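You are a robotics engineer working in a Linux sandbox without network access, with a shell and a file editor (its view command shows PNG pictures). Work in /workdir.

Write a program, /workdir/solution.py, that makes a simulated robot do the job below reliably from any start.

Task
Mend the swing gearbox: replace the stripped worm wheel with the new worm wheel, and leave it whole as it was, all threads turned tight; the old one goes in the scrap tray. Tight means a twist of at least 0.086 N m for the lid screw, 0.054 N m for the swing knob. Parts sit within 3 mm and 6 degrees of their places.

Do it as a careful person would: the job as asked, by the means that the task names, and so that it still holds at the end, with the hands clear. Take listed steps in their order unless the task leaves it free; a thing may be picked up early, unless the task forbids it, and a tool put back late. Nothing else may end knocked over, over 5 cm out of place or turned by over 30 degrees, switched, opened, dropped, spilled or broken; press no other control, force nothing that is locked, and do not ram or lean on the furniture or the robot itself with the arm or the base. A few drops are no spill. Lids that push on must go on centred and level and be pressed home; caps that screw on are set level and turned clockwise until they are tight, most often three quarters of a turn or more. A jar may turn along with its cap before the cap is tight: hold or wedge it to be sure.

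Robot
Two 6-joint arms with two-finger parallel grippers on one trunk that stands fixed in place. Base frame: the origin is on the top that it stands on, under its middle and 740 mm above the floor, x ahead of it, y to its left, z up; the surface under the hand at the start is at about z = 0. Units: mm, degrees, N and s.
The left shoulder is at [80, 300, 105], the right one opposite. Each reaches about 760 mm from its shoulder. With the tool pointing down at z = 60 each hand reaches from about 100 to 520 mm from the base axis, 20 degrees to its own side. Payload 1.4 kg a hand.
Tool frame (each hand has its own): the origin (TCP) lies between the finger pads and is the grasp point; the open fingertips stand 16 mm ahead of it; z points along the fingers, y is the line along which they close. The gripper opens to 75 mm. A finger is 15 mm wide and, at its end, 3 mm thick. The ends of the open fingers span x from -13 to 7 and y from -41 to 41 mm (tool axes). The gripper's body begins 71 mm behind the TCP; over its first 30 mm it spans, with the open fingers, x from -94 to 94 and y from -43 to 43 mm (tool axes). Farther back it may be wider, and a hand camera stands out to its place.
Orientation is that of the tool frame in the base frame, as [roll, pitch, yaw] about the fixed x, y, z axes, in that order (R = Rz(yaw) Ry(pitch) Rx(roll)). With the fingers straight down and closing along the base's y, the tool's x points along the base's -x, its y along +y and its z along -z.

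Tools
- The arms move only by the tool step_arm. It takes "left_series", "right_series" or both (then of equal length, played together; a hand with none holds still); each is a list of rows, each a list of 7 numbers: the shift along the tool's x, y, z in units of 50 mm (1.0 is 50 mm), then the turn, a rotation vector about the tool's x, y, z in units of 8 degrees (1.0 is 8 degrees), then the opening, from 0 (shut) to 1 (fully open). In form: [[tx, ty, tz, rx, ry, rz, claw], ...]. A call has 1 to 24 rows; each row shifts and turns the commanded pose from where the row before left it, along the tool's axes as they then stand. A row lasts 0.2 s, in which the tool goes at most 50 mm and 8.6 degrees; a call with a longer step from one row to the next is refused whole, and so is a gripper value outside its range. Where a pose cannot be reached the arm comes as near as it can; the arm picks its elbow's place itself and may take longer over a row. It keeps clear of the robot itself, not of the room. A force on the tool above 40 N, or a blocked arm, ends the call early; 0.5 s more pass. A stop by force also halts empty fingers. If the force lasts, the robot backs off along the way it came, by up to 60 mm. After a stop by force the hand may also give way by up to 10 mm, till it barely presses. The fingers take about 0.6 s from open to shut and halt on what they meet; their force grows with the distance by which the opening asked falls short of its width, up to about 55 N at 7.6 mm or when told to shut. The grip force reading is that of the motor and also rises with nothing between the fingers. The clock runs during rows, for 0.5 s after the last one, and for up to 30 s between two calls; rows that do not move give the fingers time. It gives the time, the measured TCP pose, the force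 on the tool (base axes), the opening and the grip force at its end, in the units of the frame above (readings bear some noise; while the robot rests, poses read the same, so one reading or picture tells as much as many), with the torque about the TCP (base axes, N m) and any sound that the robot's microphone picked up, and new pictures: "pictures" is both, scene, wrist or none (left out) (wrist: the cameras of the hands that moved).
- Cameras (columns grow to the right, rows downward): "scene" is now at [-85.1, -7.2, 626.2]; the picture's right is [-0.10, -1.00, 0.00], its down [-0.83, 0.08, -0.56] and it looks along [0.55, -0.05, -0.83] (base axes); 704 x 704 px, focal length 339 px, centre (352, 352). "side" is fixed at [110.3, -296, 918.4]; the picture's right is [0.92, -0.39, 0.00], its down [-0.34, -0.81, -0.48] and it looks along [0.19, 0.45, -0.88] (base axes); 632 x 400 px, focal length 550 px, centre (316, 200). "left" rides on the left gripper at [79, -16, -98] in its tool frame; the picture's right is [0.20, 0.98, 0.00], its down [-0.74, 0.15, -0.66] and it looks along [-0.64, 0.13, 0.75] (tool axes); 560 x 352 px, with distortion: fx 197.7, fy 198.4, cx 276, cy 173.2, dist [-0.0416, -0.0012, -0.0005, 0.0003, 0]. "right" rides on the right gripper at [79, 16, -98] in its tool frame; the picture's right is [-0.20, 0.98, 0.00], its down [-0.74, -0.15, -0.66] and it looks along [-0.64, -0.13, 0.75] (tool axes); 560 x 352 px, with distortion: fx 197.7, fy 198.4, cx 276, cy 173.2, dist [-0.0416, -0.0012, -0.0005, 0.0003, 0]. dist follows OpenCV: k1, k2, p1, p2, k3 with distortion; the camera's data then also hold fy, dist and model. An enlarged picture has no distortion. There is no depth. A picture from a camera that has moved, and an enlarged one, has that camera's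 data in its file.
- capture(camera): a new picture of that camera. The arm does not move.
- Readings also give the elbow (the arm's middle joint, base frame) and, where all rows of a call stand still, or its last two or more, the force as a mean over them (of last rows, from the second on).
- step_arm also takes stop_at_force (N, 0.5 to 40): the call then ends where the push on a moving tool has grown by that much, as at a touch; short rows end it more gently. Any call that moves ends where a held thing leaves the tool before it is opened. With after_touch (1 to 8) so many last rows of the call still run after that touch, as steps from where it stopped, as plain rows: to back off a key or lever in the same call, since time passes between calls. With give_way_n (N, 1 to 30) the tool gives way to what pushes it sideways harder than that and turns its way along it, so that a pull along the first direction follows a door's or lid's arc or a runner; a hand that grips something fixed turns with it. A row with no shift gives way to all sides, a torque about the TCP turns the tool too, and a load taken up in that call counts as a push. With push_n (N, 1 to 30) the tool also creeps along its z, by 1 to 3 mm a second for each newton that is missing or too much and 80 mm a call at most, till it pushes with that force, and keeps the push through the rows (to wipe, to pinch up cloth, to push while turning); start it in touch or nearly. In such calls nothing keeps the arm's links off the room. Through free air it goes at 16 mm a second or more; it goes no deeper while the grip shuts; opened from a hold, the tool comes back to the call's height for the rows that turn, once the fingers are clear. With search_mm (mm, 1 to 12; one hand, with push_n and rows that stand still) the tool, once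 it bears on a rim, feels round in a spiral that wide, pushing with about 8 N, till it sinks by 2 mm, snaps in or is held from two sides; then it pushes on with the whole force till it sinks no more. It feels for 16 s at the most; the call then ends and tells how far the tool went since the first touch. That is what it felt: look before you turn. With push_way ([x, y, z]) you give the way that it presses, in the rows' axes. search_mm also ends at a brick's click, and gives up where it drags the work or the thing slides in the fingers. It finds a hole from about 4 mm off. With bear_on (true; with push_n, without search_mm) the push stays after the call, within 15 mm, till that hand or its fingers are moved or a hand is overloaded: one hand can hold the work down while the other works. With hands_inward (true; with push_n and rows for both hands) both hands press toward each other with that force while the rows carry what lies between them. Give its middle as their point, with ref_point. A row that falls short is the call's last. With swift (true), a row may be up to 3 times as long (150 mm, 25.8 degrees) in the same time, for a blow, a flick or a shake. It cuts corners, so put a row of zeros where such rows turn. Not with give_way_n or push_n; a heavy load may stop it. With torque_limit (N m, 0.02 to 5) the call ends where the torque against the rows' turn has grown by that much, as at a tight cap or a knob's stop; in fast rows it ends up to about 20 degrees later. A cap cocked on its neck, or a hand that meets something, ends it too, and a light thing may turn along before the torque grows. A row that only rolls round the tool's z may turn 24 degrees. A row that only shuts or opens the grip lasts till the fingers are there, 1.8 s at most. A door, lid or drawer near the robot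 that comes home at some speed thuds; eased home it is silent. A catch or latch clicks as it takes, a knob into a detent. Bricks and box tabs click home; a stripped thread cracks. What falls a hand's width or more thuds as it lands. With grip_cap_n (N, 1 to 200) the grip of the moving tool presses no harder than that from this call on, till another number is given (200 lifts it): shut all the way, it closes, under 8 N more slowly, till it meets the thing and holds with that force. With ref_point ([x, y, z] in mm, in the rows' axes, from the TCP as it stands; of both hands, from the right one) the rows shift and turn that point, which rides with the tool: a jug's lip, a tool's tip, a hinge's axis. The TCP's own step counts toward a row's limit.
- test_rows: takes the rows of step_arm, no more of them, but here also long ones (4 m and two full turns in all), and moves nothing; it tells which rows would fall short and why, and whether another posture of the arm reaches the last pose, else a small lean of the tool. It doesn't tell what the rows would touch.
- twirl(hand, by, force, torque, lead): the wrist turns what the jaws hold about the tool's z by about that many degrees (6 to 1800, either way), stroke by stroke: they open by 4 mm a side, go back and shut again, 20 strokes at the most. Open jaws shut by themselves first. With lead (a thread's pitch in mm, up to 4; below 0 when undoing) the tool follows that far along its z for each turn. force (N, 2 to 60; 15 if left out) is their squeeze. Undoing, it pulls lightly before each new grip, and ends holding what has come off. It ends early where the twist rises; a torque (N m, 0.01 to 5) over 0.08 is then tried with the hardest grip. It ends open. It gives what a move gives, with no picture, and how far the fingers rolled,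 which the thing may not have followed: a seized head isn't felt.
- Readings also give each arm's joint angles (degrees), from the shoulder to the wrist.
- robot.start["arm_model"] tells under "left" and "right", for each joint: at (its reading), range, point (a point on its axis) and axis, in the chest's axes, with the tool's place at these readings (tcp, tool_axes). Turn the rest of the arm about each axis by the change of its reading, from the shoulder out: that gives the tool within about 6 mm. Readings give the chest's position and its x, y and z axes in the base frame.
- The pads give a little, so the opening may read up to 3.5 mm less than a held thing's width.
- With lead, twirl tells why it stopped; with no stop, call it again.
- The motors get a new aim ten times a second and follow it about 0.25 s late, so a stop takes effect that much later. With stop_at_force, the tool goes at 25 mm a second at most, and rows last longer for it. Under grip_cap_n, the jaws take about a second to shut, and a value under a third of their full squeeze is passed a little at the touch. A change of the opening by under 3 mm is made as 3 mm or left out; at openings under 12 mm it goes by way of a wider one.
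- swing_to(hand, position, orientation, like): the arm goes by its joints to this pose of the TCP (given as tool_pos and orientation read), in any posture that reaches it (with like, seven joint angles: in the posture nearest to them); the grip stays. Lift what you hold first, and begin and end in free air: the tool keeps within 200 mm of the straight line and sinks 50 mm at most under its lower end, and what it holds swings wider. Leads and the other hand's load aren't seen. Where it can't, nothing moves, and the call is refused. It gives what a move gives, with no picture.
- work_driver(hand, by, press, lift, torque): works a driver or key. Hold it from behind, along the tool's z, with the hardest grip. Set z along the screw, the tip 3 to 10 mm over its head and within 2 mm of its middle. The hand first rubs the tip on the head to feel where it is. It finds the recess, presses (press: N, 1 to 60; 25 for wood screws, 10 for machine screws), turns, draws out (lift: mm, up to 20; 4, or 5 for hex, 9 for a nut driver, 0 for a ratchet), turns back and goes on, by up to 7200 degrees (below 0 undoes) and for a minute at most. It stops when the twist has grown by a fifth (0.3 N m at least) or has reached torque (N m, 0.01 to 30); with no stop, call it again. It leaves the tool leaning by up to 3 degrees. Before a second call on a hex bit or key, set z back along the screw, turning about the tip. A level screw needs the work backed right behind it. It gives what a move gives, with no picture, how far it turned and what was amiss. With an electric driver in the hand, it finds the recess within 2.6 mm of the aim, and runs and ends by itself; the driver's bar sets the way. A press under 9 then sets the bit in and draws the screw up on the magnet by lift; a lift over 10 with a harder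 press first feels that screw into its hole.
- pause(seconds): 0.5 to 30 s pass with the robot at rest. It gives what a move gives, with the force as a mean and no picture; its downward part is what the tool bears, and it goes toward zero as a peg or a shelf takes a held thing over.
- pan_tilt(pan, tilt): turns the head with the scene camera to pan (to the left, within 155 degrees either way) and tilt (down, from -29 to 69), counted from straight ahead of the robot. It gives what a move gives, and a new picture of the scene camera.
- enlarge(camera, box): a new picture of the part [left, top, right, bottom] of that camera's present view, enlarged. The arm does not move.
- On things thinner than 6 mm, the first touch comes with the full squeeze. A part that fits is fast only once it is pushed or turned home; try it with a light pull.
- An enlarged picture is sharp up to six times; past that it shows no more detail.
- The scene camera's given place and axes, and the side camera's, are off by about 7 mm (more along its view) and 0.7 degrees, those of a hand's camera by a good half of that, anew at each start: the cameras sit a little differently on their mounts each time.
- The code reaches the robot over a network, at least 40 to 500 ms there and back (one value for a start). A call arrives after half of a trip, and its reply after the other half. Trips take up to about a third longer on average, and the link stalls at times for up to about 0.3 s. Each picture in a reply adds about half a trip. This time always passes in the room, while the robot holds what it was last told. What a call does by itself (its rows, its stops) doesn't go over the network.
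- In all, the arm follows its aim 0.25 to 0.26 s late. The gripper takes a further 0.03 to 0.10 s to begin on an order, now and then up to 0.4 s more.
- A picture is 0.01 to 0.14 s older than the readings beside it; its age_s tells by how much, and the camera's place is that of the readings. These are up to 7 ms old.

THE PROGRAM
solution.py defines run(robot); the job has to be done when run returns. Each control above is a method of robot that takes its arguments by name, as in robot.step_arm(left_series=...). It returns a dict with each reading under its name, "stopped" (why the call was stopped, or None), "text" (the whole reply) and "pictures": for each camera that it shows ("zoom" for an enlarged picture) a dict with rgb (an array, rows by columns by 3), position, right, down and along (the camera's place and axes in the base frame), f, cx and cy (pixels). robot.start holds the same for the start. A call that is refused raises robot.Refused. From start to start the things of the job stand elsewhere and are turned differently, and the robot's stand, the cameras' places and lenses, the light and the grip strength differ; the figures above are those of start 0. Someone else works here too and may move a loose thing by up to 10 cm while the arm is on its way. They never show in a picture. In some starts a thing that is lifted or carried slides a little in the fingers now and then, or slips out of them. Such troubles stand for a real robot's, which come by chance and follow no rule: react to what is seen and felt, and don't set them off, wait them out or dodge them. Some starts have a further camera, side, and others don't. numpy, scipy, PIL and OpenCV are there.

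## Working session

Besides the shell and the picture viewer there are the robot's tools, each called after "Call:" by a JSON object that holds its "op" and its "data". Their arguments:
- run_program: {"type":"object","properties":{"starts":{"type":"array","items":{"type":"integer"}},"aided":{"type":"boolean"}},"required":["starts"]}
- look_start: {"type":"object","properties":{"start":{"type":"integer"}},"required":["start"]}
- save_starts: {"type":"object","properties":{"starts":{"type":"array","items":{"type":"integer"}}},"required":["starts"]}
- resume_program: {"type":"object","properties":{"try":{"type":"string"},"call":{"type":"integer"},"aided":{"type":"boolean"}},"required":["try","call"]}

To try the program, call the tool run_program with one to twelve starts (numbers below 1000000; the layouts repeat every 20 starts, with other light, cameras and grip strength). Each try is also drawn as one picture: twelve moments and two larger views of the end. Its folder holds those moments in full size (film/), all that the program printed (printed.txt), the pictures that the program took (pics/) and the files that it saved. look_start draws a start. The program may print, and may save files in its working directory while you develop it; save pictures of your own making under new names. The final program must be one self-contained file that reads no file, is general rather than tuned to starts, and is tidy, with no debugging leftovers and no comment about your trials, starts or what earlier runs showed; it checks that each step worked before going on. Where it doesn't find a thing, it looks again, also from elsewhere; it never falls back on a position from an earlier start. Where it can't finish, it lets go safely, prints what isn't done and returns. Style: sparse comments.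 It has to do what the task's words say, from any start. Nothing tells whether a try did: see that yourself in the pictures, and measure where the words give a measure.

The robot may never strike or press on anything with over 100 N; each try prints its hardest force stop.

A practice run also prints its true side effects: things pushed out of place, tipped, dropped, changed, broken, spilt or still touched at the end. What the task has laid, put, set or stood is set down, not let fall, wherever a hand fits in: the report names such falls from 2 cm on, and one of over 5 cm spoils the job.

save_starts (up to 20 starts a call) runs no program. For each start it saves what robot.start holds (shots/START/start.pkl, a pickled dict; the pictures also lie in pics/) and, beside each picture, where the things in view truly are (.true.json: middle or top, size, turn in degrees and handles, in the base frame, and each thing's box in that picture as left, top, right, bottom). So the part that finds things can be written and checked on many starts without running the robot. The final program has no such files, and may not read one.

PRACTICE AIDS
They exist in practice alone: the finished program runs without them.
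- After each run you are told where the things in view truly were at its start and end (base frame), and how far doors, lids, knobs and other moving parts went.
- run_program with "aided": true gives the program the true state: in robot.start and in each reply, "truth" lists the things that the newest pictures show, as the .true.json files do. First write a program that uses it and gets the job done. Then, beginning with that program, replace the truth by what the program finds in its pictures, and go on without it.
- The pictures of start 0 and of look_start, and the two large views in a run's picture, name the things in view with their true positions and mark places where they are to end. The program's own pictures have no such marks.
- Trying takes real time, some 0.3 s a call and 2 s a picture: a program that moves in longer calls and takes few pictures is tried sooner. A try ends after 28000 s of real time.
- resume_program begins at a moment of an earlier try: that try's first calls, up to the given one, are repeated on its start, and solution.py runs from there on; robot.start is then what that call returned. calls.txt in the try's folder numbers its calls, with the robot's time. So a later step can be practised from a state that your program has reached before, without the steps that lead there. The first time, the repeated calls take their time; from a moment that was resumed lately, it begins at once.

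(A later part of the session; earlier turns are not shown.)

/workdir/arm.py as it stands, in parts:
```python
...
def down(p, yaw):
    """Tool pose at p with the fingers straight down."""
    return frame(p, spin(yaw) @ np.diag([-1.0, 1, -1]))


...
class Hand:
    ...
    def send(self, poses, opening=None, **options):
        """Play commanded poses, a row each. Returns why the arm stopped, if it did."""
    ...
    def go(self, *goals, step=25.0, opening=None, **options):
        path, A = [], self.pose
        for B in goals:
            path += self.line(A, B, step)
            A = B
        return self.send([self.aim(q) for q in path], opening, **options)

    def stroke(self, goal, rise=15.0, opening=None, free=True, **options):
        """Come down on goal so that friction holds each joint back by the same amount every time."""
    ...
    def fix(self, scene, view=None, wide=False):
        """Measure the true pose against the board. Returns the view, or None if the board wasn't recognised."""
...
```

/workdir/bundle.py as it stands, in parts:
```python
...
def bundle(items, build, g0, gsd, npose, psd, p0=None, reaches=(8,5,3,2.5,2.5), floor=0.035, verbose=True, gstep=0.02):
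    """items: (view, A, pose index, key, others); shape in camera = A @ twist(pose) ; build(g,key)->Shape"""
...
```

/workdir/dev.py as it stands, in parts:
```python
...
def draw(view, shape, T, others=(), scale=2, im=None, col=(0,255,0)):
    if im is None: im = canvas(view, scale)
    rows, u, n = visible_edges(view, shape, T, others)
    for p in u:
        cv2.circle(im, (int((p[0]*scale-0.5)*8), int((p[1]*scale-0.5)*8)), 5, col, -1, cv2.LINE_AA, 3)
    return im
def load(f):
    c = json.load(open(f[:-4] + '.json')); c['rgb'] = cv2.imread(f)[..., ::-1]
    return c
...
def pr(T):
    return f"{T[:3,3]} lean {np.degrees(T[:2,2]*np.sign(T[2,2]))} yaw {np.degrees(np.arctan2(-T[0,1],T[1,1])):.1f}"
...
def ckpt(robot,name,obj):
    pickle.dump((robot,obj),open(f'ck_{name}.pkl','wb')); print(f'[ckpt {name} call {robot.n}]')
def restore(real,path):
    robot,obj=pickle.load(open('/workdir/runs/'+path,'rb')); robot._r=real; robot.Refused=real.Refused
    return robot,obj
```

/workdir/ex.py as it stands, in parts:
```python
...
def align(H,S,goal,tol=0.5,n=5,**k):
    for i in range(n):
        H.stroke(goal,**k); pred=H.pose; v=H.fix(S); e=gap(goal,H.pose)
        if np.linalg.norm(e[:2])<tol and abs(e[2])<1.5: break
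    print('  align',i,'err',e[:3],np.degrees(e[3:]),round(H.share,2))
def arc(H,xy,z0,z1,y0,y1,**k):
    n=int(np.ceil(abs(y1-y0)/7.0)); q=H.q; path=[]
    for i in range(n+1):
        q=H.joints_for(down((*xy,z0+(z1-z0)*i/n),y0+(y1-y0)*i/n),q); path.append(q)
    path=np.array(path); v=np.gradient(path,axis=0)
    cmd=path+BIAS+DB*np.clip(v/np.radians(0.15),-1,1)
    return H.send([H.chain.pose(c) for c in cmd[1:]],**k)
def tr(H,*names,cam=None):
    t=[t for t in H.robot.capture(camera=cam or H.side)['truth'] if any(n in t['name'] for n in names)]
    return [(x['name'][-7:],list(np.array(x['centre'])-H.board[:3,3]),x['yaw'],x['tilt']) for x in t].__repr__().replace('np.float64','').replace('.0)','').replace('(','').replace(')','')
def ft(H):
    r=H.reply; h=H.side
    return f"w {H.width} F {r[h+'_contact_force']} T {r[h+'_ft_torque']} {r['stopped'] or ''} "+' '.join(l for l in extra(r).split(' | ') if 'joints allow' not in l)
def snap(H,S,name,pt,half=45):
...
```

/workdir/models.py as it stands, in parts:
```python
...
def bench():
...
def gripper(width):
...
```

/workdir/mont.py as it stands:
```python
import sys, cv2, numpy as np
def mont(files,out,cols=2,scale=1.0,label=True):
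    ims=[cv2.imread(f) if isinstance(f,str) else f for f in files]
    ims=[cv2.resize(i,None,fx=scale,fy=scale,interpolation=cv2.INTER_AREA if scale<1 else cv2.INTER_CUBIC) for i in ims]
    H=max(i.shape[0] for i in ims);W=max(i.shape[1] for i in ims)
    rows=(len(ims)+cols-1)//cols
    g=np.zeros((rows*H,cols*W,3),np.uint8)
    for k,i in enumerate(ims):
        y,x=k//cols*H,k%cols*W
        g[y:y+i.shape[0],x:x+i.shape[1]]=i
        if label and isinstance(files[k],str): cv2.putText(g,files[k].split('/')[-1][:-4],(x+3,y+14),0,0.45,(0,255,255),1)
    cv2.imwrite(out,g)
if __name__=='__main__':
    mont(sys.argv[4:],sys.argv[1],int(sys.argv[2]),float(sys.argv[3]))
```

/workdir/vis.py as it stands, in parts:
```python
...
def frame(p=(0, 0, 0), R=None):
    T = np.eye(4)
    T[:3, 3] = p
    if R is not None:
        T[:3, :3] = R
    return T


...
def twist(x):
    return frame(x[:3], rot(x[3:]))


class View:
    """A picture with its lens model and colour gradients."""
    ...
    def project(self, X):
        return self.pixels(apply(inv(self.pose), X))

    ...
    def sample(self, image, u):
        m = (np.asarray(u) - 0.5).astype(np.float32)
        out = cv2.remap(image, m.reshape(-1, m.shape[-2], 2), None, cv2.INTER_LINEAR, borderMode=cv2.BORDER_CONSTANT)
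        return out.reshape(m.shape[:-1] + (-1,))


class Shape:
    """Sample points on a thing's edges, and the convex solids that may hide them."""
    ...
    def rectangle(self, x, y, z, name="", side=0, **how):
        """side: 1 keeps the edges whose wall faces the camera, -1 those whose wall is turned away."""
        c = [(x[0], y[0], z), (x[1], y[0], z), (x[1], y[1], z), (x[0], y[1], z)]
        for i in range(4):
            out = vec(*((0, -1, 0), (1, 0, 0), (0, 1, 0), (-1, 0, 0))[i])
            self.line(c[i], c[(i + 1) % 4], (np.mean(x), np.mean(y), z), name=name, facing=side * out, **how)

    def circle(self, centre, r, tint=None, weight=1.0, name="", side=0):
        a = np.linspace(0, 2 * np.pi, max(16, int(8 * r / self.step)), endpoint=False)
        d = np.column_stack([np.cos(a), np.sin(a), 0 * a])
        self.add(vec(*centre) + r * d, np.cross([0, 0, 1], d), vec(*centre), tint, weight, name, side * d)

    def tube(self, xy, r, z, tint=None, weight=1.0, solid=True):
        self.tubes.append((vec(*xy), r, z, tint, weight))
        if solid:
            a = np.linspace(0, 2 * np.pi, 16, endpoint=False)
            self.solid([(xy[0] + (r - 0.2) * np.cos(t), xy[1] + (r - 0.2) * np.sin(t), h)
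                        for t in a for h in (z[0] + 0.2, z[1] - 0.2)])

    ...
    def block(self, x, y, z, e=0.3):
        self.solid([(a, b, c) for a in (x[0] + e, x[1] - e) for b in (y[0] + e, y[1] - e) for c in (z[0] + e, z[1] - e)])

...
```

View /tmp/m1.png

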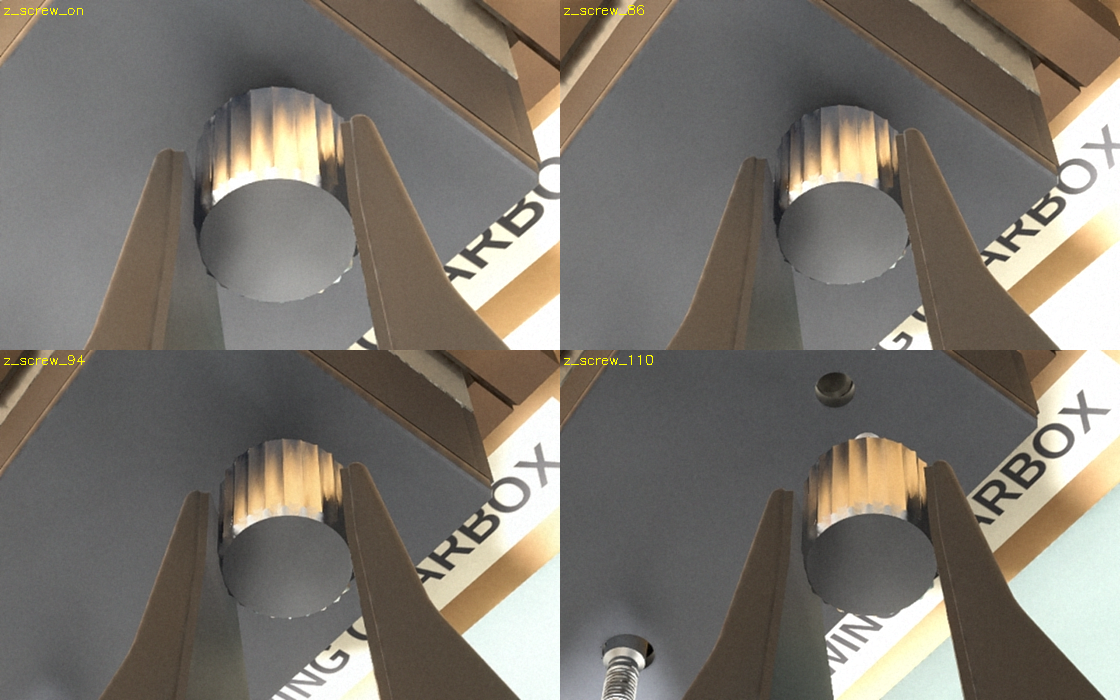

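```bash
cd /workdir && cat > solution.py <<'EOF'
import sys
sys.path.insert(0,'/workdir')
from ex import *
def st(H):
    t=[t for t in H.robot.capture(camera=H.side)['truth'] if 'screw' in t['name']][0]
    return t
def run(real):
    robot,(H,z)=restore(real,'013_start7/ck_s8.pkl')
    S=lid(bench(),32.5); h='right'
    t=st(H); print(t)
    last=t['yaw']; stuck=0
    for k in range(9,22):
        H.send([H.command],36); a=st(H)
        z+=0.4 if k<12 else 0
        arc(H,POST,z,z,140,-40); b=st(H)
        H.send([H.command],0,grip_cap_n=25); c=st(H)
        arc(H,POST,z,z+0.25,-40,50); d=st(H)
        arc(H,POST,z+0.25,z+0.5,50,140); e=st(H)
        print(k,[(x['yaw'],x['centre'][2],x['tilt']) for x in (a,b,c,d,e)],H.reply[h+'_ft_torque'][2])
        if abs(e['yaw']-d['yaw'])<5: stuck+=1
        if stuck==2: break
    ckpt(robot,'stuck',(H,z))
EOF
```

```text
(no output)
```

Call:
{"op": "resume_program", "data": {"try": "013_start7", "call": 207, "aided": true}}

```text
start 7: the program ran to its end; ended at 685 s after 144 calls; force stops 0; side effects: gb screw is still touched; picture: runs/015_start7/film.png
truly, at the start (base frame, mm): new worm wheel middle [192.0, 71.0, 23.0], turned -81.0 degrees; gearbox lid middle [220.0, -95.0, 43.0], turned -90.0 degrees; lid screw middle [220.0, -133.0, 55.0], turned -90.0 degrees; swing knob middle [217.0, -71.0, 69.0], turned -90.0 degrees; scrap top [325.0, -19.0, 16.0], turned -46.0 degrees; gearbox leaflet middle [545.0, -95.0, 133.0], turned -90.0 degrees; gearbox board middle [265.0, -95.0, 13.0], turned -90.0 degrees; gearbox housing middle [220.0, -88.0, 40.0], turned -90.0 degrees; scrap tray middle [325.0, -19.0, 23.0], turned -46.0 degrees
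truly, at the end (base frame, mm): new worm wheel middle [192.0, 71.0, 23.0], turned -81.0 degrees; gearbox lid middle [220.0, -95.0, 43.0], turned -91.0 degrees; lid screw middle [219.0, -132.0, 59.0], turned 170.0 degrees; swing knob middle [270.0, -205.0, 25.0], turned 6.0 degrees; scrap top [325.0, -19.0, 16.0], turned -46.0 degrees; gearbox housing middle [220.0, -87.0, 40.0], turned -90.0 degrees; gearbox board middle [265.0, -95.0, 13.0], turned -90.0 degrees; scrap tray middle [325.0, -19.0, 23.0], turned -46.0 degrees; gearbox leaflet middle [545.0, -95.0, 133.0], turned -90.0 degrees
{'name': 'lid screw', 'centre': [220.0, -132.0, 58.0], 'size': [17.0, 17.0, 28.0], 'yaw': 90.0, 'tilt': 0, 'foot_top_z': [44.0, 72.0]}
9 [(90.0, 58.0, 0), (90.0, 58.0, 0), (82.0, 58.0, 0), (171.0, 58.0, 1), (-99.0, 60.0, 0)] -0.04
10 [(-101.0, 58.0, 0), (-101.0, 58.0, 0), (-112.0, 58.0, 1), (-23.0, 58.0, 1), (67.0, 60.0, 3)] -0.06
11 [(69.0, 58.0, 0), (69.0, 58.0, 0), (65.0, 58.0, 0), (154.0, 58.0, 0), (-116.0, 59.0, 1)] -0.09
12 [(-115.0, 58.0, 0), (-115.0, 58.0, 0), (-119.0, 58.0, 0), (-30.0, 58.0, 0), (60.0, 59.0, 1)] -0.07
13 [(62.0, 58.0, 0), (62.0, 58.0, 0), (53.0, 58.0, 0), (142.0, 58.0, 1), (-128.0, 60.0, 0)] -0.1
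14 [(-128.0, 58.0, 0), (-128.0, 58.0, 0), (-139.0, 58.0, 0), (-50.0, 58.0, 0), (40.0, 59.0, 1)] -0.08
15 [(40.0, 58.0, 0), (40.0, 58.0, 0), (35.0, 58.0, 0), (124.0, 58.0, 0), (-146.0, 58.0, 0)] -0.06
16 [(-146.0, 58.0, 0), (-146.0, 58.0, 0), (-146.0, 58.0, 0), (-57.0, 58.0, 0), (33.0, 59.0, 1)] -0.06
17 [(33.0, 58.0, 0), (33.0, 58.0, 0), (24.0, 58.0, 0), (113.0, 58.0, 1), (-157.0, 59.0, 0)] -0.03
18 [(-156.0, 58.0, 0), (-156.0, 58.0, 0), (-165.0, 58.0, 0), (-76.0, 58.0, 0), (14.0, 58.0, 1)] -0.05
19 [(14.0, 58.0, 0), (14.0, 58.0, 0), (4.0, 58.0, 1), (94.0, 58.0, 0), (-176.0, 59.0, 1)] -0.07
20 [(-176.0, 58.0, 0), (-176.0, 58.0, 0), (176.0, 58.0, 0), (-94.0, 58.0, 0), (-4.0, 60.0, 0)] -0.06
21 [(-3.0, 58.0, 0), (-3.0, 58.0, 0), (-9.0, 58.0, 0), (80.0, 58.0, 0), (170.0, 59.0, 1)] -0.06
[ckpt stuck call 351]
```

```bash
cd /workdir && cat > solution.py <<'EOF'
import sys
sys.path.insert(0,'/workdir')
from ex import *
def run(real):
    robot,(H,z)=restore(real,'015_start7/ck_stuck.pkl')
    S=lid(bench(),32.5); h='right'
    H.send([H.command],40)
    H.go(down((*POST,115),139)); H.go(down((0,-6,115),90),opening=75); H.fix(S)
    align(H,S,down((0,-6,80),90),n=2,rise=18)
    align(H,S,down((0,-6,53),90),n=1,rise=18)
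    H.send([H.command],0,grip_cap_n=30); print(pr(H.pose),ft(H),tr(H,'screw','housing','lid'))
    ckpt(robot,'lidgrip',H)
    B=bench()
    for zz in (62,66,70,75,82,90,110):
        H.go(down((0,-6,zz),90),step=3); H.fix(B); print(pr(H.pose),ft(H),tr(H,'screw','housing','lid','strip'))
        if zz in (70,82,110): snap(H,B,f'lid_{zz}',(0,-6,zz-20),70)
        if any(t['centre'][2]>47 for t in H.robot.capture(camera='scene')['truth'] if 'housing' in t['name']): break
    ckpt(robot,'lidup',H)
EOF
```

```text
(no output)
```

Call:
{"op": "resume_program", "data": {"try": "015_start7", "call": 351, "aided": true}}

```text
start 7: the program ran to its end; ended at 724 s after 46 calls; force stops 0; side effects: gb lid is still touched; picture: runs/016_start7/film.png
truly, at the start (base frame, mm): new worm wheel middle [192.0, 71.0, 23.0], turned -81.0 degrees; gearbox lid middle [220.0, -95.0, 43.0], turned -90.0 degrees; lid screw middle [220.0, -133.0, 55.0], turned -90.0 degrees; swing knob middle [217.0, -71.0, 69.0], turned -90.0 degrees; scrap top [325.0, -19.0, 16.0], turned -46.0 degrees; gearbox leaflet middle [545.0, -95.0, 133.0], turned -90.0 degrees; gearbox board middle [265.0, -95.0, 13.0], turned -90.0 degrees; gearbox housing middle [220.0, -88.0, 40.0], turned -90.0 degrees; scrap tray middle [325.0, -19.0, 23.0], turned -46.0 degrees
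truly, at the end (base frame, mm): crank gear middle [217.0, -96.0, 27.0], turned -94.0 degrees; new worm wheel middle [192.0, 71.0, 23.0], turned -81.0 degrees; gearbox lid middle [220.0, -96.0, 85.0], turned -90.0 degrees; lid screw middle [221.0, -133.0, 99.0], turned 170.0 degrees; swing knob middle [270.0, -205.0, 25.0], turned 6.0 degrees; stripped worm wheel middle [217.0, -71.0, 37.0], turned -94.0 degrees; scrap top [325.0, -19.0, 16.0], turned -46.0 degrees; gearbox housing middle [219.0, -88.0, 40.0], turned -90.0 degrees; gearbox board middle [265.0, -95.0, 13.0], turned -90.0 degrees; scrap tray middle [325.0, -19.0, 23.0], turned -46.0 degrees; gearbox leaflet middle [545.0, -95.0, 133.0], turned -90.0 degrees
  align 1 err [ 0.53  0.28 -0.31] [-0.17  0.24 -0.12] 0.68
  align 0 err [1.28 0.28 0.43] [ 0.08 -0.16 -0.24] 0.78
[-0.67 -6.8  52.09] lean [-0.04  0.18] yaw 90.2 w 55.5 F [-1.4, 0.7, 3.1] T [0.0, -0.02, -0.03]   ['box lid', [-1, 0, 43], -90.0, 0, 'd screw', [-1, -37, 58], 170.0, 0, 'housing', [-1, 7, 40], -90.0, 0]
[ckpt lidgrip call 363]
[-0.95 -6.87 52.93] lean [0.4  0.18] yaw 90.1 w 55.5 F [-3.1, -2.1, -2.8] T [0.0, -0.09, -0.08]   ['box lid', [-1, 0, 44], -90.0, 0, 'd screw', [-1, -37, 58], 170.0, 0, 'housing', [0, 7, 40], -90.0, 0]
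[-1.17 -7.34 55.32] lean [0.67 0.38] yaw 90.2 w 55.5 F [-2.2, -1.0, -2.6] T [0.03, -0.06, -0.04]   ['box lid', [-2, -1, 46], -90.0, 1, 'd screw', [-1, -38, 58], 170.0, 1, 'housing', [-1, 7, 40], -90.0, 0]
[-1.58 -8.18 58.87] lean [0.92 0.7 ] yaw 90.3 w 55.5 F [-2.4, -1.7, -3.2] T [0.01, -0.08, -0.03]   ['box lid', [-2, -1, 49], -90.0, 1, 'd screw', [-1, -38, 62], 171.0, 1, 'housing', [-1, 7, 40], -90.0, 0]
[-1.67 -8.32 61.9 ] lean [1.02 0.91] yaw 90.3 w 55.5 F [-0.9, -0.6, -3.6] T [0.01, -0.07, -0.02]   ['box lid', [-2, -2, 52], -90.0, 1, 'd screw', [-1, -39, 65], 171.0, 1, 'housing', [-1, 7, 40], -90.0, 0]
[-1.63 -8.59 68.99] lean [1.28 1.26] yaw 90.2 w 55.5 F [-1.0, 0.6, -3.6] T [0.0, -0.06, -0.06]   ['box lid', [-2, -2, 59], -90.0, 2, 'd screw', [-1, -39, 73], 171.0, 2, 'housing', [-1, 7, 40], -90.0, 0]
[-1.49 -8.95 75.55] lean [1.4  1.53] yaw 90.2 w 55.5 F [-1.0, -0.2, -4.3] T [0.04, -0.05, -0.02]   ['box lid', [-2, -2, 66], -90.0, 2, 'd screw', [0, -39, 80], 171.0, 2, 'housing', [-1, 7, 40], -90.0, 0]
[-0.25 -7.54 94.87] lean [1.79 1.66] yaw 90.2 w 55.5 F [-1.0, 0.9, -3.7] T [-0.02, -0.05, -0.04]   ['box lid', [-1, -1, 85], -90.0, 2, 'd screw', [1, -38, 99], 170.0, 2, 'housing', [-1, 7, 40], -90.0, 0]
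[ckpt lidup call 397]
```

```bash
cd /workdir && cat > solution.py <<'EOF'
import sys
sys.path.insert(0,'/workdir')
from ex import *
def run(real):
    robot,H=restore(real,'016_start7/ck_lidup.pkl')
    B=bench(); h='right'
    P=(100,-150)
    H.go(down((*P,115),90)); H.fix(B); print(pr(H.pose),H.share)
    H.stroke(down((*P,45),90)); print(pr(H.pose),tr(H,'lid'))
    H.go(down((*P,28),90),step=3); print(pr(H.pose),ft(H),tr(H,'lid'))
    H.send([H.command],75); H.go(down((*P,110),90)); print(tr(H,'lid',cam='scene'))
    for i,(p,yaw) in enumerate([((0,0,100),90),((0,-10,100),0),((0,24,100),-45),((0,24,100),45),((-3,24,100),135),((20,-50,100),-60),((0,60,110),90),((-60,20,110),0)]):
        H.go(down(p,yaw)); snap(H,B,f'in{i}',(0,5,35),62); print(round(H.share,2),end=' ')
        v,z,_,_,_=pickle.load(open(f'snap_in{i}.pkl','rb'))
        snap(H,B,f'sp{i}',(*SPINDLE,45),30)
    print([ (t['name'],t['centre'],t['size'],t['foot_top_z']) for t in robot.capture(camera=h)['truth'] if 'gear' in t['name'][-5:] or 'worm' in t['name']])
    ckpt(robot,'open',H)
EOF
```

```text
(no output)
```

Call:
{"op": "resume_program", "data": {"try": "016_start7", "call": 397, "aided": true}}

```text
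start 7: the program ran to its end; ended at 775 s after 59 calls; force stops 1, the hardest at 46 N; side effects: gb case is still touched; picture: runs/017_start7/film.png
truly, at the start (base frame, mm): new worm wheel middle [192.0, 71.0, 23.0], turned -81.0 degrees; gearbox lid middle [220.0, -95.0, 43.0], turned -90.0 degrees; lid screw middle [220.0, -133.0, 55.0], turned -90.0 degrees; swing knob middle [217.0, -71.0, 69.0], turned -90.0 degrees; scrap top [325.0, -19.0, 16.0], turned -46.0 degrees; gearbox leaflet middle [545.0, -95.0, 133.0], turned -90.0 degrees; gearbox board middle [265.0, -95.0, 13.0], turned -90.0 degrees; gearbox housing middle [220.0, -88.0, 40.0], turned -90.0 degrees; scrap tray middle [325.0, -19.0, 23.0], turned -46.0 degrees
truly, at the end (base frame, mm): crank gear middle [218.0, -96.0, 27.0], turned -93.0 degrees; new worm wheel middle [193.0, 71.0, 23.0], turned -80.0 degrees; gearbox lid middle [319.0, -239.0, 22.0], turned -90.0 degrees; lid screw middle [320.0, -277.0, 35.0], turned 170.0 degrees; swing knob middle [271.0, -205.0, 25.0], turned 6.0 degrees; stripped worm wheel middle [218.0, -71.0, 37.0], turned -94.0 degrees; scrap top [326.0, -19.0, 16.0], turned -46.0 degrees; gearbox housing middle [221.0, -88.0, 40.0], turned -90.0 degrees; gearbox board middle [266.0, -95.0, 13.0], turned -90.0 degrees; scrap tray middle [326.0, -19.0, 23.0], turned -46.0 degrees; gearbox leaflet middle [545.0, -95.0, 133.0], turned -90.0 degrees
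[  99.86 -148.05  103.85] lean [ 1.12 -0.01] yaw 89.1 0.886406844106464
[  98.27 -150.03   42.03] lean [0.59 0.64] yaw 90.0 ['box lid', [98, -144, 33], -91.0, 1, 'd screw', [99, -181, 45], 170.0, 1]
[  98.44 -150.56   32.01] lean [0.39 0.16] yaw 90.1 w 55.5 F [0.7, 1.6, 5.8] T [0.0, -0.11, -0.01]   ['box lid', [98, -144, 23], -90.0, 0, 'd screw', [98, -182, 35], 170.0, 0]
['box lid', [98, -144, 22], -90.0, 0, 'd screw', [98, -182, 35], 170.0, 0]
0.87 0.93 0.8 0.88 0.84 nofix in5
0.32 nofix sp5
nofix in6
0.37 nofix sp6
nofix in7
0.43 nofix sp7
[('crank gear', [218.0, -96.0, 27.0], [34.0, 34.0, 16.0], [19.0, 35.0]), ('new worm wheel', [193.0, 71.0, 23.0], [32.0, 32.0, 21.0], [12.0, 33.0]), ('stripped worm wheel', [218.0, -71.0, 37.0], [32.0, 32.0, 21.0], [27.0, 48.0])]
[ckpt open call 456]
```

```bash
cd /workdir && R=$(ls -d runs/017*); python3 mont.py /tmp/m1.png 3 1 $R/z_in0.png $R/z_in1.png $R/z_in2.png $R/z_in3.png $R/z_in4.png $R/z_in7.png $R/z_sp0.png $R/z_sp1.png $R/z_sp4.png
```

```text
(no output)
```

View /tmp/m1.png

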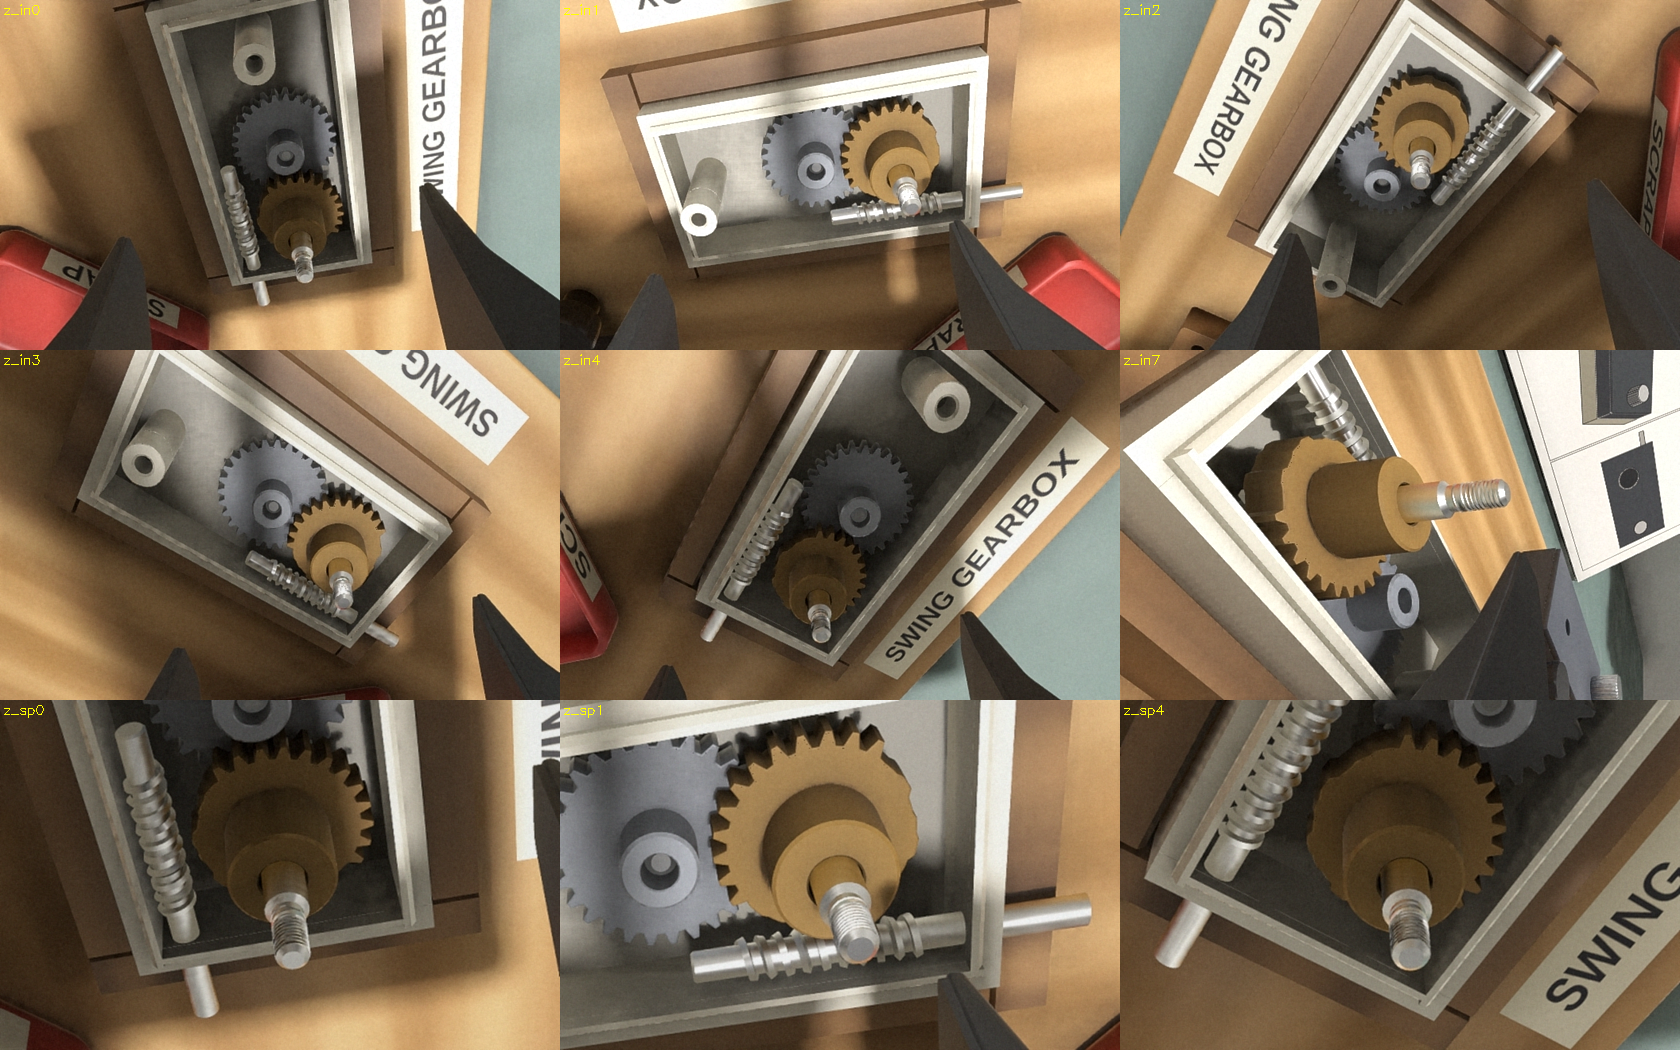

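```bash
cd /workdir && cat bundle.py; sed -n 1,60p t11.py
```

```text
from models import *
import scipy.sparse as sp
def bundle(items, build, g0, gsd, npose, psd, p0=None, reaches=(8,5,3,2.5,2.5), floor=0.035, verbose=True, gstep=0.02):
    """items: (view, A, pose index, key, others); shape in camera = A @ twist(pose) ; build(g,key)->Shape"""
    g=np.array(g0,float); P=np.zeros((npose,6)) if p0 is None else p0.copy(); ng=len(g)
    psd=np.r_[psd[:3],np.radians(psd[3:])]
    h=vec(0.01,0.01,0.01,1e-4,1e-4,1e-4)
    for r in reaches:
        cache={}
        def get(k,key):
            if (k,key) not in cache: cache[k,key]=build(g+(gstep*np.eye(ng)[k] if k>=0 else 0),key)
            return cache[k,key]
        Js=[];PL=[];ST=[];W=[];NM=[]
        for view,A,pi,key,others in items:
            S=get(-1,key); Tf=(lambda x:A(twist(x))) if callable(A) else (lambda x:A@twist(x)); T=Tf(P[pi])
            rows,u,n=visible_edges(view,S,T,others)
            if len(rows)<3: continue
            eye=inv(T)[:3,3]; allr=S.edges(eye)
            idx=np.array([np.abs(allr[:,:3]-x).sum(1).argmin() for x in rows[:,:3]])
            steps=np.arange(-r,r+0.01,0.5)
            a,b=edge_response(view,u[:,None]+steps[:,None]*n[:,None],n,rows[:,9:12],1.0)
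            mid,lo,hi=a[:,1:-1],a[:,:-2],a[:,2:]
            power=np.where((mid>=lo)&(mid>hi)&(mid>floor)&(mid>1.5*b[:,1:-1]),mid,0)
            place=steps[1:-1]+0.25*(lo-hi)/np.minimum(lo-2*mid+hi,-1e-6)
            best=np.argsort(-power,1)[:,:3]
            ST.append(np.minimum(np.take_along_axis(power,best,1)/(5*floor),1));PL.append(np.clip(np.take_along_axis(place,best,1),-r,r));W.append(rows[:,12])
            NM+=[S.names[int(k)] if k>=0 else 'tube' for k in rows[:,13]]
            Jm=np.zeros((len(rows),ng+6*npose))
            for k in range(ng):
                X=get(k,key).edges(eye)
                if len(X)!=len(allr): continue
                Jm[:,k]=((view.pixels(apply(T,X[idx,:3]))-u)*n).sum(1)/gstep
            for k in range(6):
                Jm[:,ng+6*pi+k]=((view.pixels(apply(Tf(P[pi]+h*np.eye(6)[k]),rows[:,:3]))-u)*n).sum(1)/h[k]
            Js.append(sp.csr_matrix(Jm))
        Jm=sp.vstack(Js).tocsr();PL=np.vstack(PL);ST=np.vstack(ST);W=np.concatenate(W);NM=np.array(NM)
        sd=np.r_[gsd,np.tile(psd,npose)];x0=np.r_[g-g0,P.ravel()];dx=np.zeros(len(sd))
        for s in np.geomspace(r/2,max(0.6,r/5),8):
            miss=PL-(Jm@dx)[:,None]
            p=ST*np.exp(-0.5*(miss/s)**2);w=W[:,None]*p/(p.sum(1,keepdims=True)+0.3)/(4*s*s)
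            H=(Jm.T@sp.diags(w.sum(1))@Jm).toarray()+np.diag(1/sd**2)
            dx+=np.linalg.solve(H,Jm.T@(w*miss).sum(1)-(x0+dx)/sd**2)
        g+=dx[:ng];P+=dx[ng:].reshape(-1,6)
        miss=PL-(Jm@dx)[:,None];miss=np.where(ST>0,miss,99);m=np.take_along_axis(miss,np.abs(miss).argmin(1)[:,None],1)[:,0]
        if verbose: print('reach',r,'share',(np.abs(m)<1).mean().round(3),'rms',np.sqrt((m[np.abs(m)<1]**2).mean()).round(3))
    if verbose:
        print('; '.join(f"{n} {(NM==n).sum()} {(np.abs(m[NM==n])<1).mean():.2f} {np.median(m[(NM==n)&(np.abs(m)<2)]) if ((NM==n)&(np.abs(m)<2)).any() else 9:.2f}" for n in dict.fromkeys(NM)))
    return g,P,np.sqrt(np.diag(np.linalg.inv(H)))[:ng]
from models import *
from lib1 import Chain,J,pose
import pickle,glob
from scipy.optimize import least_squares
np.set_printoptions(precision=2,suppress=True,linewidth=200)
F=pickle.load(open('fits2.pkl','rb'));MP=pickle.load(open('mounts.pkl','rb'))
for k,f in enumerate(sorted(glob.glob('runs/009_*/data.pkl'))):
    D=pickle.load(open(f,'rb'));G=frame(D['G']);h='right';ch=Chain(D['start'],h)
    Q=[];WT=[];DQ=[]
    for ff,l,T,oth,sh in F:
        if ff==f and l['kind']=='view' and l['h']==h:
            W=frame(*pose(l['r'],h));v=View(l['pic']);A=inv(v.told)@W@twist(MP[2*k])
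            Wt=G@inv(T)@A
            q=ch.ik(W[:3,3],W[:3,:3],np.radians(l['r'][h+'_joint angles'])[J]);Q.append(q);WT.append(Wt);DQ.append(np.degrees(ch.ik(Wt[:3,3],Wt[:3,:3],q)-q))
    print(f)
    if k in(3,4):
        for q,d in zip(Q,DQ): print('  ',np.degrees(q).round(0),d)
    def res(x,mode):
        o=[]
        for q,Wt in zip(Q,WT):
            p,R=ch.fk(q+np.radians(x[:6]))
            W=frame(p,R)
            if mode>=1: W=frame(x[6:9])@W
            if mode>=2: W=frame((60,-300,0))@frame(R=rot(np.radians([x[9],x[10],0])))@frame((-60,300,0))@W
            if mode>=3: W=W@twist(np.r_[x[11:14],np.radians([x[14],x[15],0])])
            o.append(np.r_[Wt[:3,3]-W[:3,3],3*np.degrees(rotvec(Wt[:3,:3]@W[:3,:3].T))])
        return np.array(o)
    for mode in range(4):
        r=least_squares(lambda x:np.r_[res(x,mode).ravel(),x*0.15],np.zeros(16))
        print(' mode',mode,r.x[:[6,9,11,16][mode]],'rms',np.sqrt((res(r.x,mode)**2).mean(0))/[1,1,1,3,3,3])
```

```bash
cd /workdir && cat > t12.py <<'EOF'
from ex import *
from bundle import *
from mont import mont
names='ox oy oz ix iy iz tx ty hubr hubz hub0 sx sy tipr tipz shr shz thr postr postz posth px py crr crz shaft bore teeth'.split()
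g0=vec(28,52,32.5,25.2,49.2,37,23,47,8.5,48,33,-3,24,1.7,67,3.2,55,2.5,5,50,2.5,0,-38,5,35,3.2,4,16)
def build(g,key):
    d=dict(zip(names,g)); s=Shape(1.5); o=type('o',(),d)
    s.rectangle((-o.ox,o.ox),(-o.oy,o.oy),o.oz,name='outer')
    s.rectangle((-o.ix,o.ix),(-o.iy,o.iy),o.iz,name='lipout',weight=0.5)
    s.rectangle((-o.tx,o.tx),(-o.ty,o.ty),o.iz,name='lipin')
    s.block((-28,28),(-52,52),(12,32))
    c=(o.sx,o.sy)
    s.step=0.6
    s.circle((*c,o.hubz),o.hubr,name='hubtop'); s.tube(c,o.hubr,(o.hub0,o.hubz))
    s.circle((*c,o.hub0),o.hubr,name='hubfoot',side=1)
    s.circle((*c,o.hubz),o.bore,name='bore')
    s.step=0.3
    s.circle((*c,o.tipz),o.tipr,name='tip'); s.tube(c,o.thr,(o.shz+2,o.tipz-1))
    s.tube(c,o.shaft,(o.hubz,o.shz)); s.circle((*c,o.shz),o.shr,name='shoulder')
    s.step=0.6
    p=(o.px,o.py); s.circle((*p,o.postz),o.postr,name='post'); s.circle((*p,o.postz),o.posth,name='posthole'); s.tube(p,o.postr,(33,o.postz))
    return s
items=[];V=[]
for i in range(5):
    for kind in('in','sp'):
        v,z,_,w,m=pickle.load(open(f'runs/017_start7/snap_{kind}{i}.pkl','rb'))
        items.append((z,inv(z.pose)@frame((-0.7,0,0)),len(items),0,[(gripper(w),inv(z.told)@v.told@inv(m))]))
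g,P,sd=bundle(items,build,g0,np.full(len(g0),1.5),len(items),(0.5,0.5,0.3,0.15,0.15,0.15),reaches=(10,7,5,3,2.5))
print({n:(round(a,2),round(b,2)) for n,a,b in zip(names,g,sd)}.__repr__().replace('np.float64',''))
ims=[draw(it[0],build(g,0),it[1]@twist(P[it[2]]),it[4],scale=1.5) for it in items[2:8]]
mont(ims,'/tmp/m1.png',2)
EOF
python3 t12.py
```

```text
reach 10 share 0.624 rms 0.488
reach 7 share 0.7 rms 0.465
reach 5 share 0.714 rms 0.451
reach 3 share 0.764 rms 0.409
reach 2.5 share 0.759 rms 0.407
outer 1378 0.99 -0.02; lipout 1360 0.55 -0.04; lipin 1319 0.64 0.01; hubtop 1072 0.83 0.03; hubfoot 557 0.81 -0.04; bore 370 0.74 0.10; tip 440 0.61 0.18; shoulder 598 0.81 0.07; post 348 0.88 -0.07; posthole 150 0.95 -0.09; tube 2516 0.75 0.07
{'ox': ((27.91), (0.02)), 'oy': ((52.0), (1.5)), 'oz': ((32.84), (0.11)), 'ix': ((25.3), (0.02)), 'iy': ((49.04), (0.04)), 'iz': ((37.63), (0.12)), 'tx': ((22.62), (0.02)), 'ty': ((46.63), (0.03)), 'hubr': ((8.5), (1.5)), 'hubz': ((47.82), (0.11)), 'hub0': ((34.76), (0.13)), 'sx': ((-2.87), (0.01)), 'sy': ((23.75), (0.02)), 'tipr': ((1.7), (1.5)), 'tipz': ((67.68), (0.11)), 'shr': ((3.49), (0.02)), 'shz': ((55.69), (0.12)), 'thr': ((2.73), (0.01)), 'postr': ((5.59), (0.01)), 'postz': ((50.36), (0.13)), 'posth': ((2.5), (1.5)), 'px': ((0.04), (0.03)), 'py': ((-37.79), (0.03)), 'crr': ((5.0), (1.5)), 'crz': ((35.0), (1.5)), 'shaft': ((3.4), (0.01)), 'bore': ((4.07), (0.02)), 'teeth': ((16.0), (1.5))}
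```

View /tmp/m1.png

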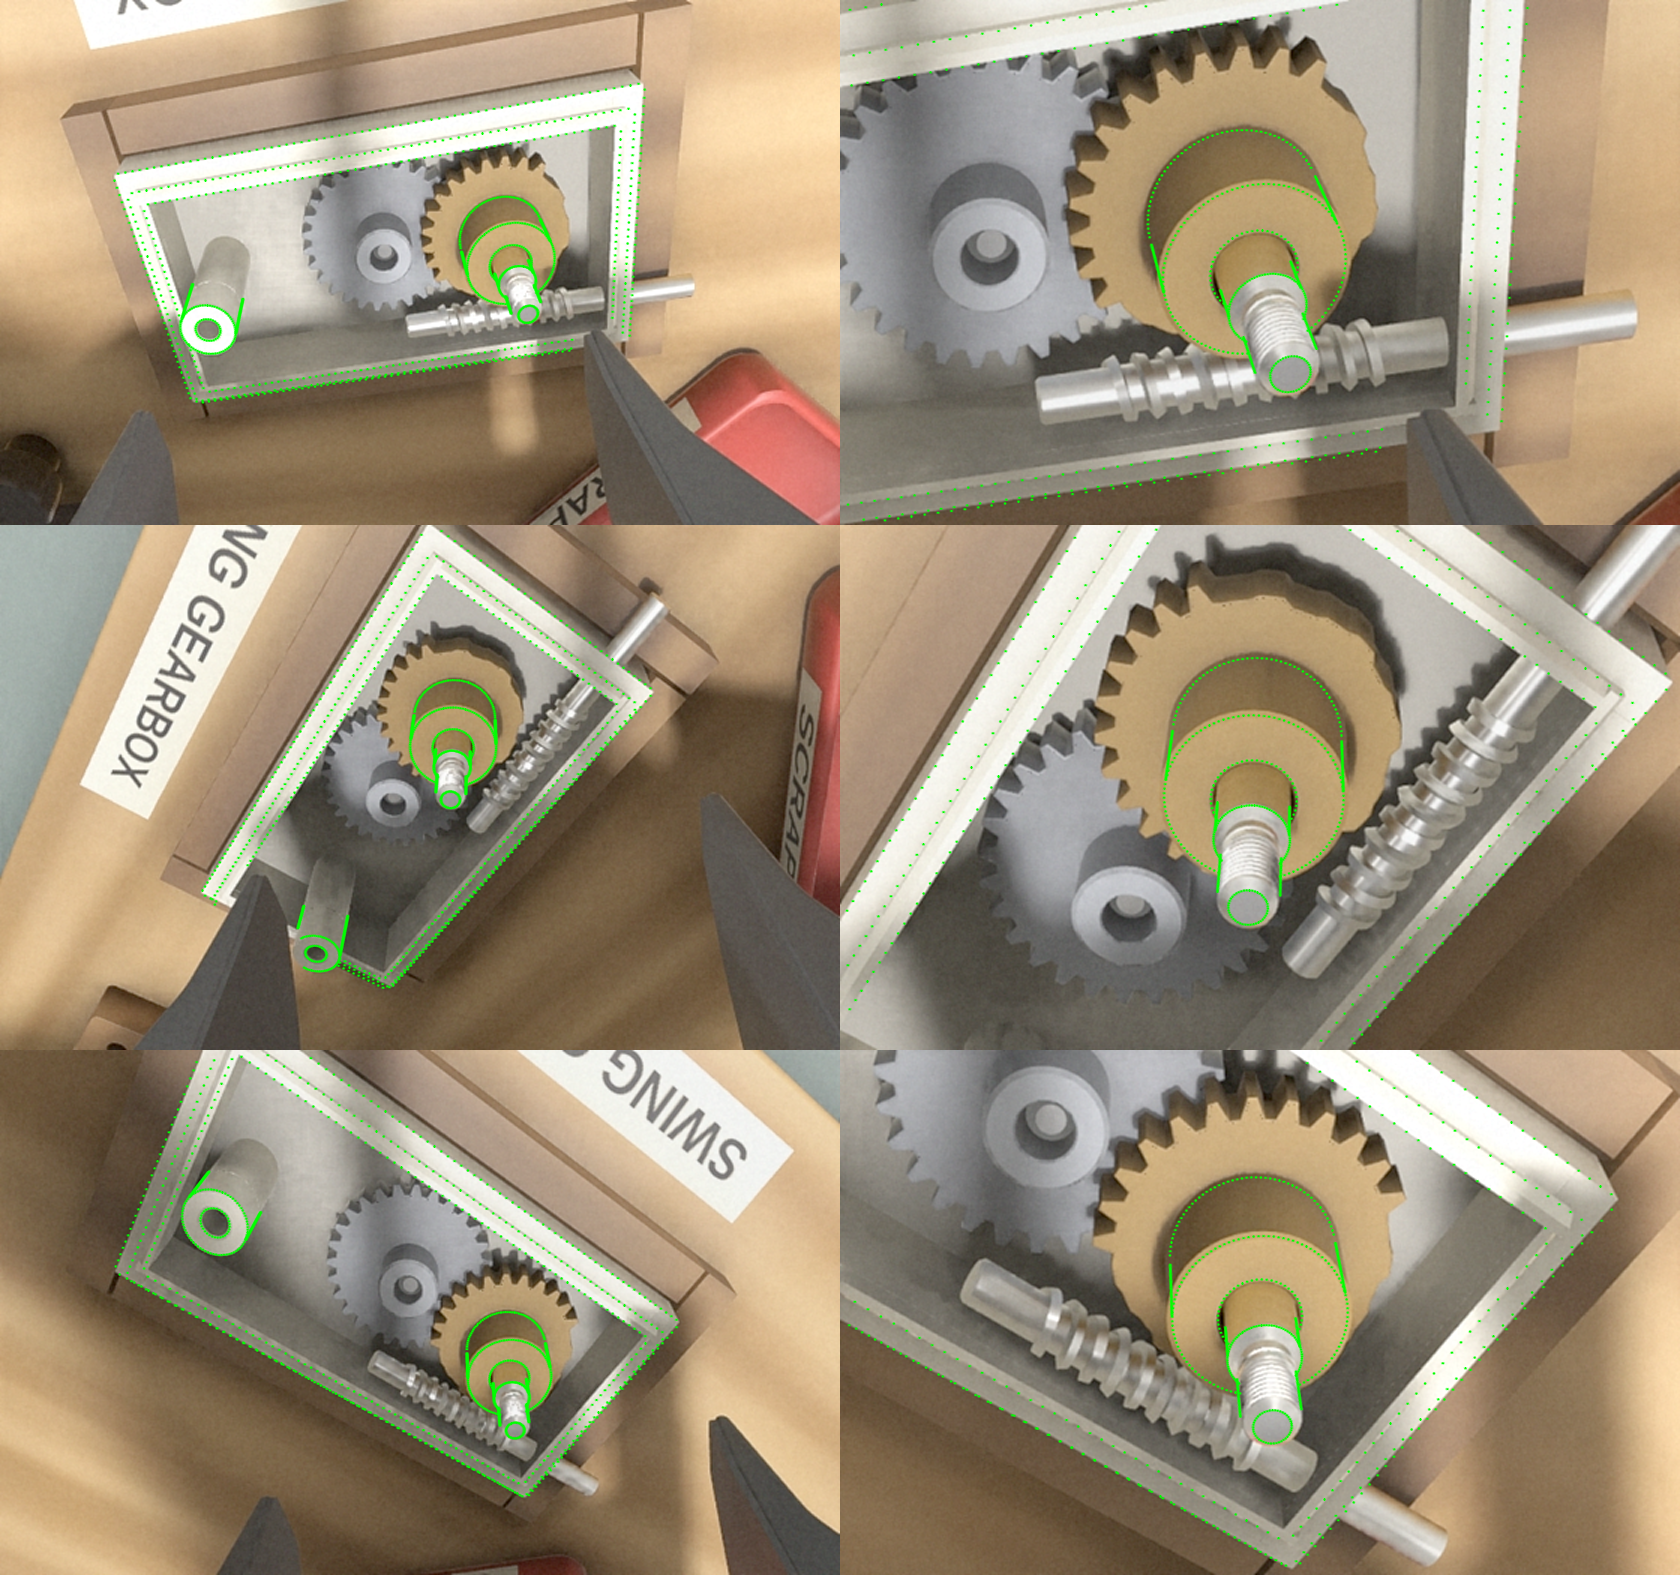

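```bash
cd /workdir && cat > t13.py <<'EOF'
import json,glob,numpy as np
for s in range(20):
    f=glob.glob(f'shots/{s}/pics/*scene.true.json')[0]
    T=json.load(open(f)); T=T if isinstance(T,list) else T.get('things',T)
    d={t['name']:t for t in T}
    G=np.array(d['gearbox board']['centre'][:2])-[45,0]
    sp=G+[-3,24]
    def D(p): return tuple(int(np.hypot(p[0]-60,p[1]-y)) for y in(-300,300))
    w=d.get('new worm wheel'); t=d['scrap tray']
    print(s,G,'sp R/L',D(sp),'| wheel',None if not w else (np.array(w['centre'][:2])-G,w['centre'][2],w['tilt'],D(w['centre'])),'| tray',np.array(t['centre'][:2])-G,t['yaw'],D(t['centre']))
EOF
python3 t13.py | sed 's/array//g'
```

```text
0 [270.   5.] sp R/L (388, 341) | wheel (([-72., -16.]), 23.0, 0, (320, 340)) | tray [103.  63.] 143.0 (483, 389)
1 [270. -95.] sp R/L (308, 424) | wheel (([ 33., 233.]), 23.0, 0, (500, 292)) | tray [103.  61.] -31.0 (410, 457)
2 [270. -95.] sp R/L (308, 424) | wheel (([ 15., 211.]), 23.0, 0, (472, 290)) | tray [103.  18.] -112.0 (384, 489)
3 [220. -45.] sp R/L (320, 357) | wheel (([ 31., 131.]), 23.0, 0, (430, 286)) | tray [105. 170.] -90.0 (500, 317)
4 [ 270. -145.] sp R/L (273, 469) | wheel (([ -8., 105.]), 23.0, 0, (329, 395)) | tray [105. 170.] -90.0 (452, 418)
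5 [270.   5.] sp R/L (388, 341) | wheel (([-84.,  66.]), 18.0, 42, (391, 261)) | tray [105. 170.] -90.0 (569, 338)
6 [220. -45.] sp R/L (320, 357) | wheel (([-54., 138.]), 23.0, 0, (407, 232)) | tray [105. 170.] -90.0 (500, 317)
7 [220. -95.] sp R/L (277, 402) | wheel (([-28., 166.]), 23.0, 0, (393, 264)) | tray [105.  76.] -46.0 (386, 414)
8 [220. -45.] sp R/L (320, 357) | wheel (([ 71., -60.]), 23.0, 0, (302, 466)) | tray [101. 119.] -106.0 (456, 345)
9 [ 270. -145.] sp R/L (273, 469) | wheel (([-47., 112.]), 23.0, 0, (312, 370)) | tray [101. 146.] 70.0 (432, 431)
10 [220. -45.] sp R/L (320, 357) | wheel (([ 84., -55.]), 23.0, 0, (315, 468)) | tray [105. 170.] -90.0 (500, 317)
11 [270. -45.] sp R/L (347, 381) | wheel (([-70.,  48.]), 23.0, 0, (333, 328)) | tray [105. 170.] -90.0 (529, 360)
12 [220. -95.] sp R/L (277, 402) | wheel (([-18., 183.]), 23.0, 0, (413, 255)) | tray [ 96. 151.] 167.0 (438, 353)
13 [270. -95.] sp R/L (308, 424) | wheel (([-41., 226.]), 23.0, 0, (462, 239)) | tray [105. 170.] -90.0 (489, 387)
14 [220. -45.] sp R/L (320, 357) | wheel (([  63., -105.]), 23.0, 0, (268, 502)) | tray [105. 170.] -90.0 (500, 317)
15 [270. -95.] sp R/L (308, 424) | wheel (([-33., 198.]), 23.0, 0, (440, 264)) | tray [103.  12.] -97.0 (380, 494)
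16 [220. -45.] sp R/L (320, 357) | wheel (([83., 34.]), 23.0, 0, (377, 394)) | tray [105. 170.] -90.0 (500, 317)
17 [220. -45.] sp R/L (320, 357) | wheel (([  32., -104.]), 23.0, 0, (244, 488)) | tray [102. 152.] 14.0 (484, 325)
18 [270.   5.] sp R/L (388, 341) | wheel (([-56., 154.]), 23.0, 0, (484, 208)) | tray [105.  54.] -6.0 (477, 396)
19 [270. -95.] sp R/L (308, 424) | wheel (([-60., 105.]), 23.0, 0, (344, 326)) | tray [102. 134.] -21.0 (460, 406)
```

```bash
cd /workdir && cat > t14.py <<'EOF'
from dev import *
from mont import mont
import glob
ims=[]
for s in range(20):
    st=pickle.load(open(f'shots/{s}/start.pkl','rb'))
    v=View(st['pictures']['scene'])
    X,Y=np.meshgrid(np.arange(480,90,-1.5),np.arange(330,-420,-1.5),indexing='ij')
    u=v.project(np.stack([X,Y,0*X+12],-1))
    ims.append(v.sample(v.rgb,u)[...,::-1].copy())
mont(ims,'/tmp/m1.png',4,0.85)
EOF
python3 t14.py
```

```text
(no output)
```

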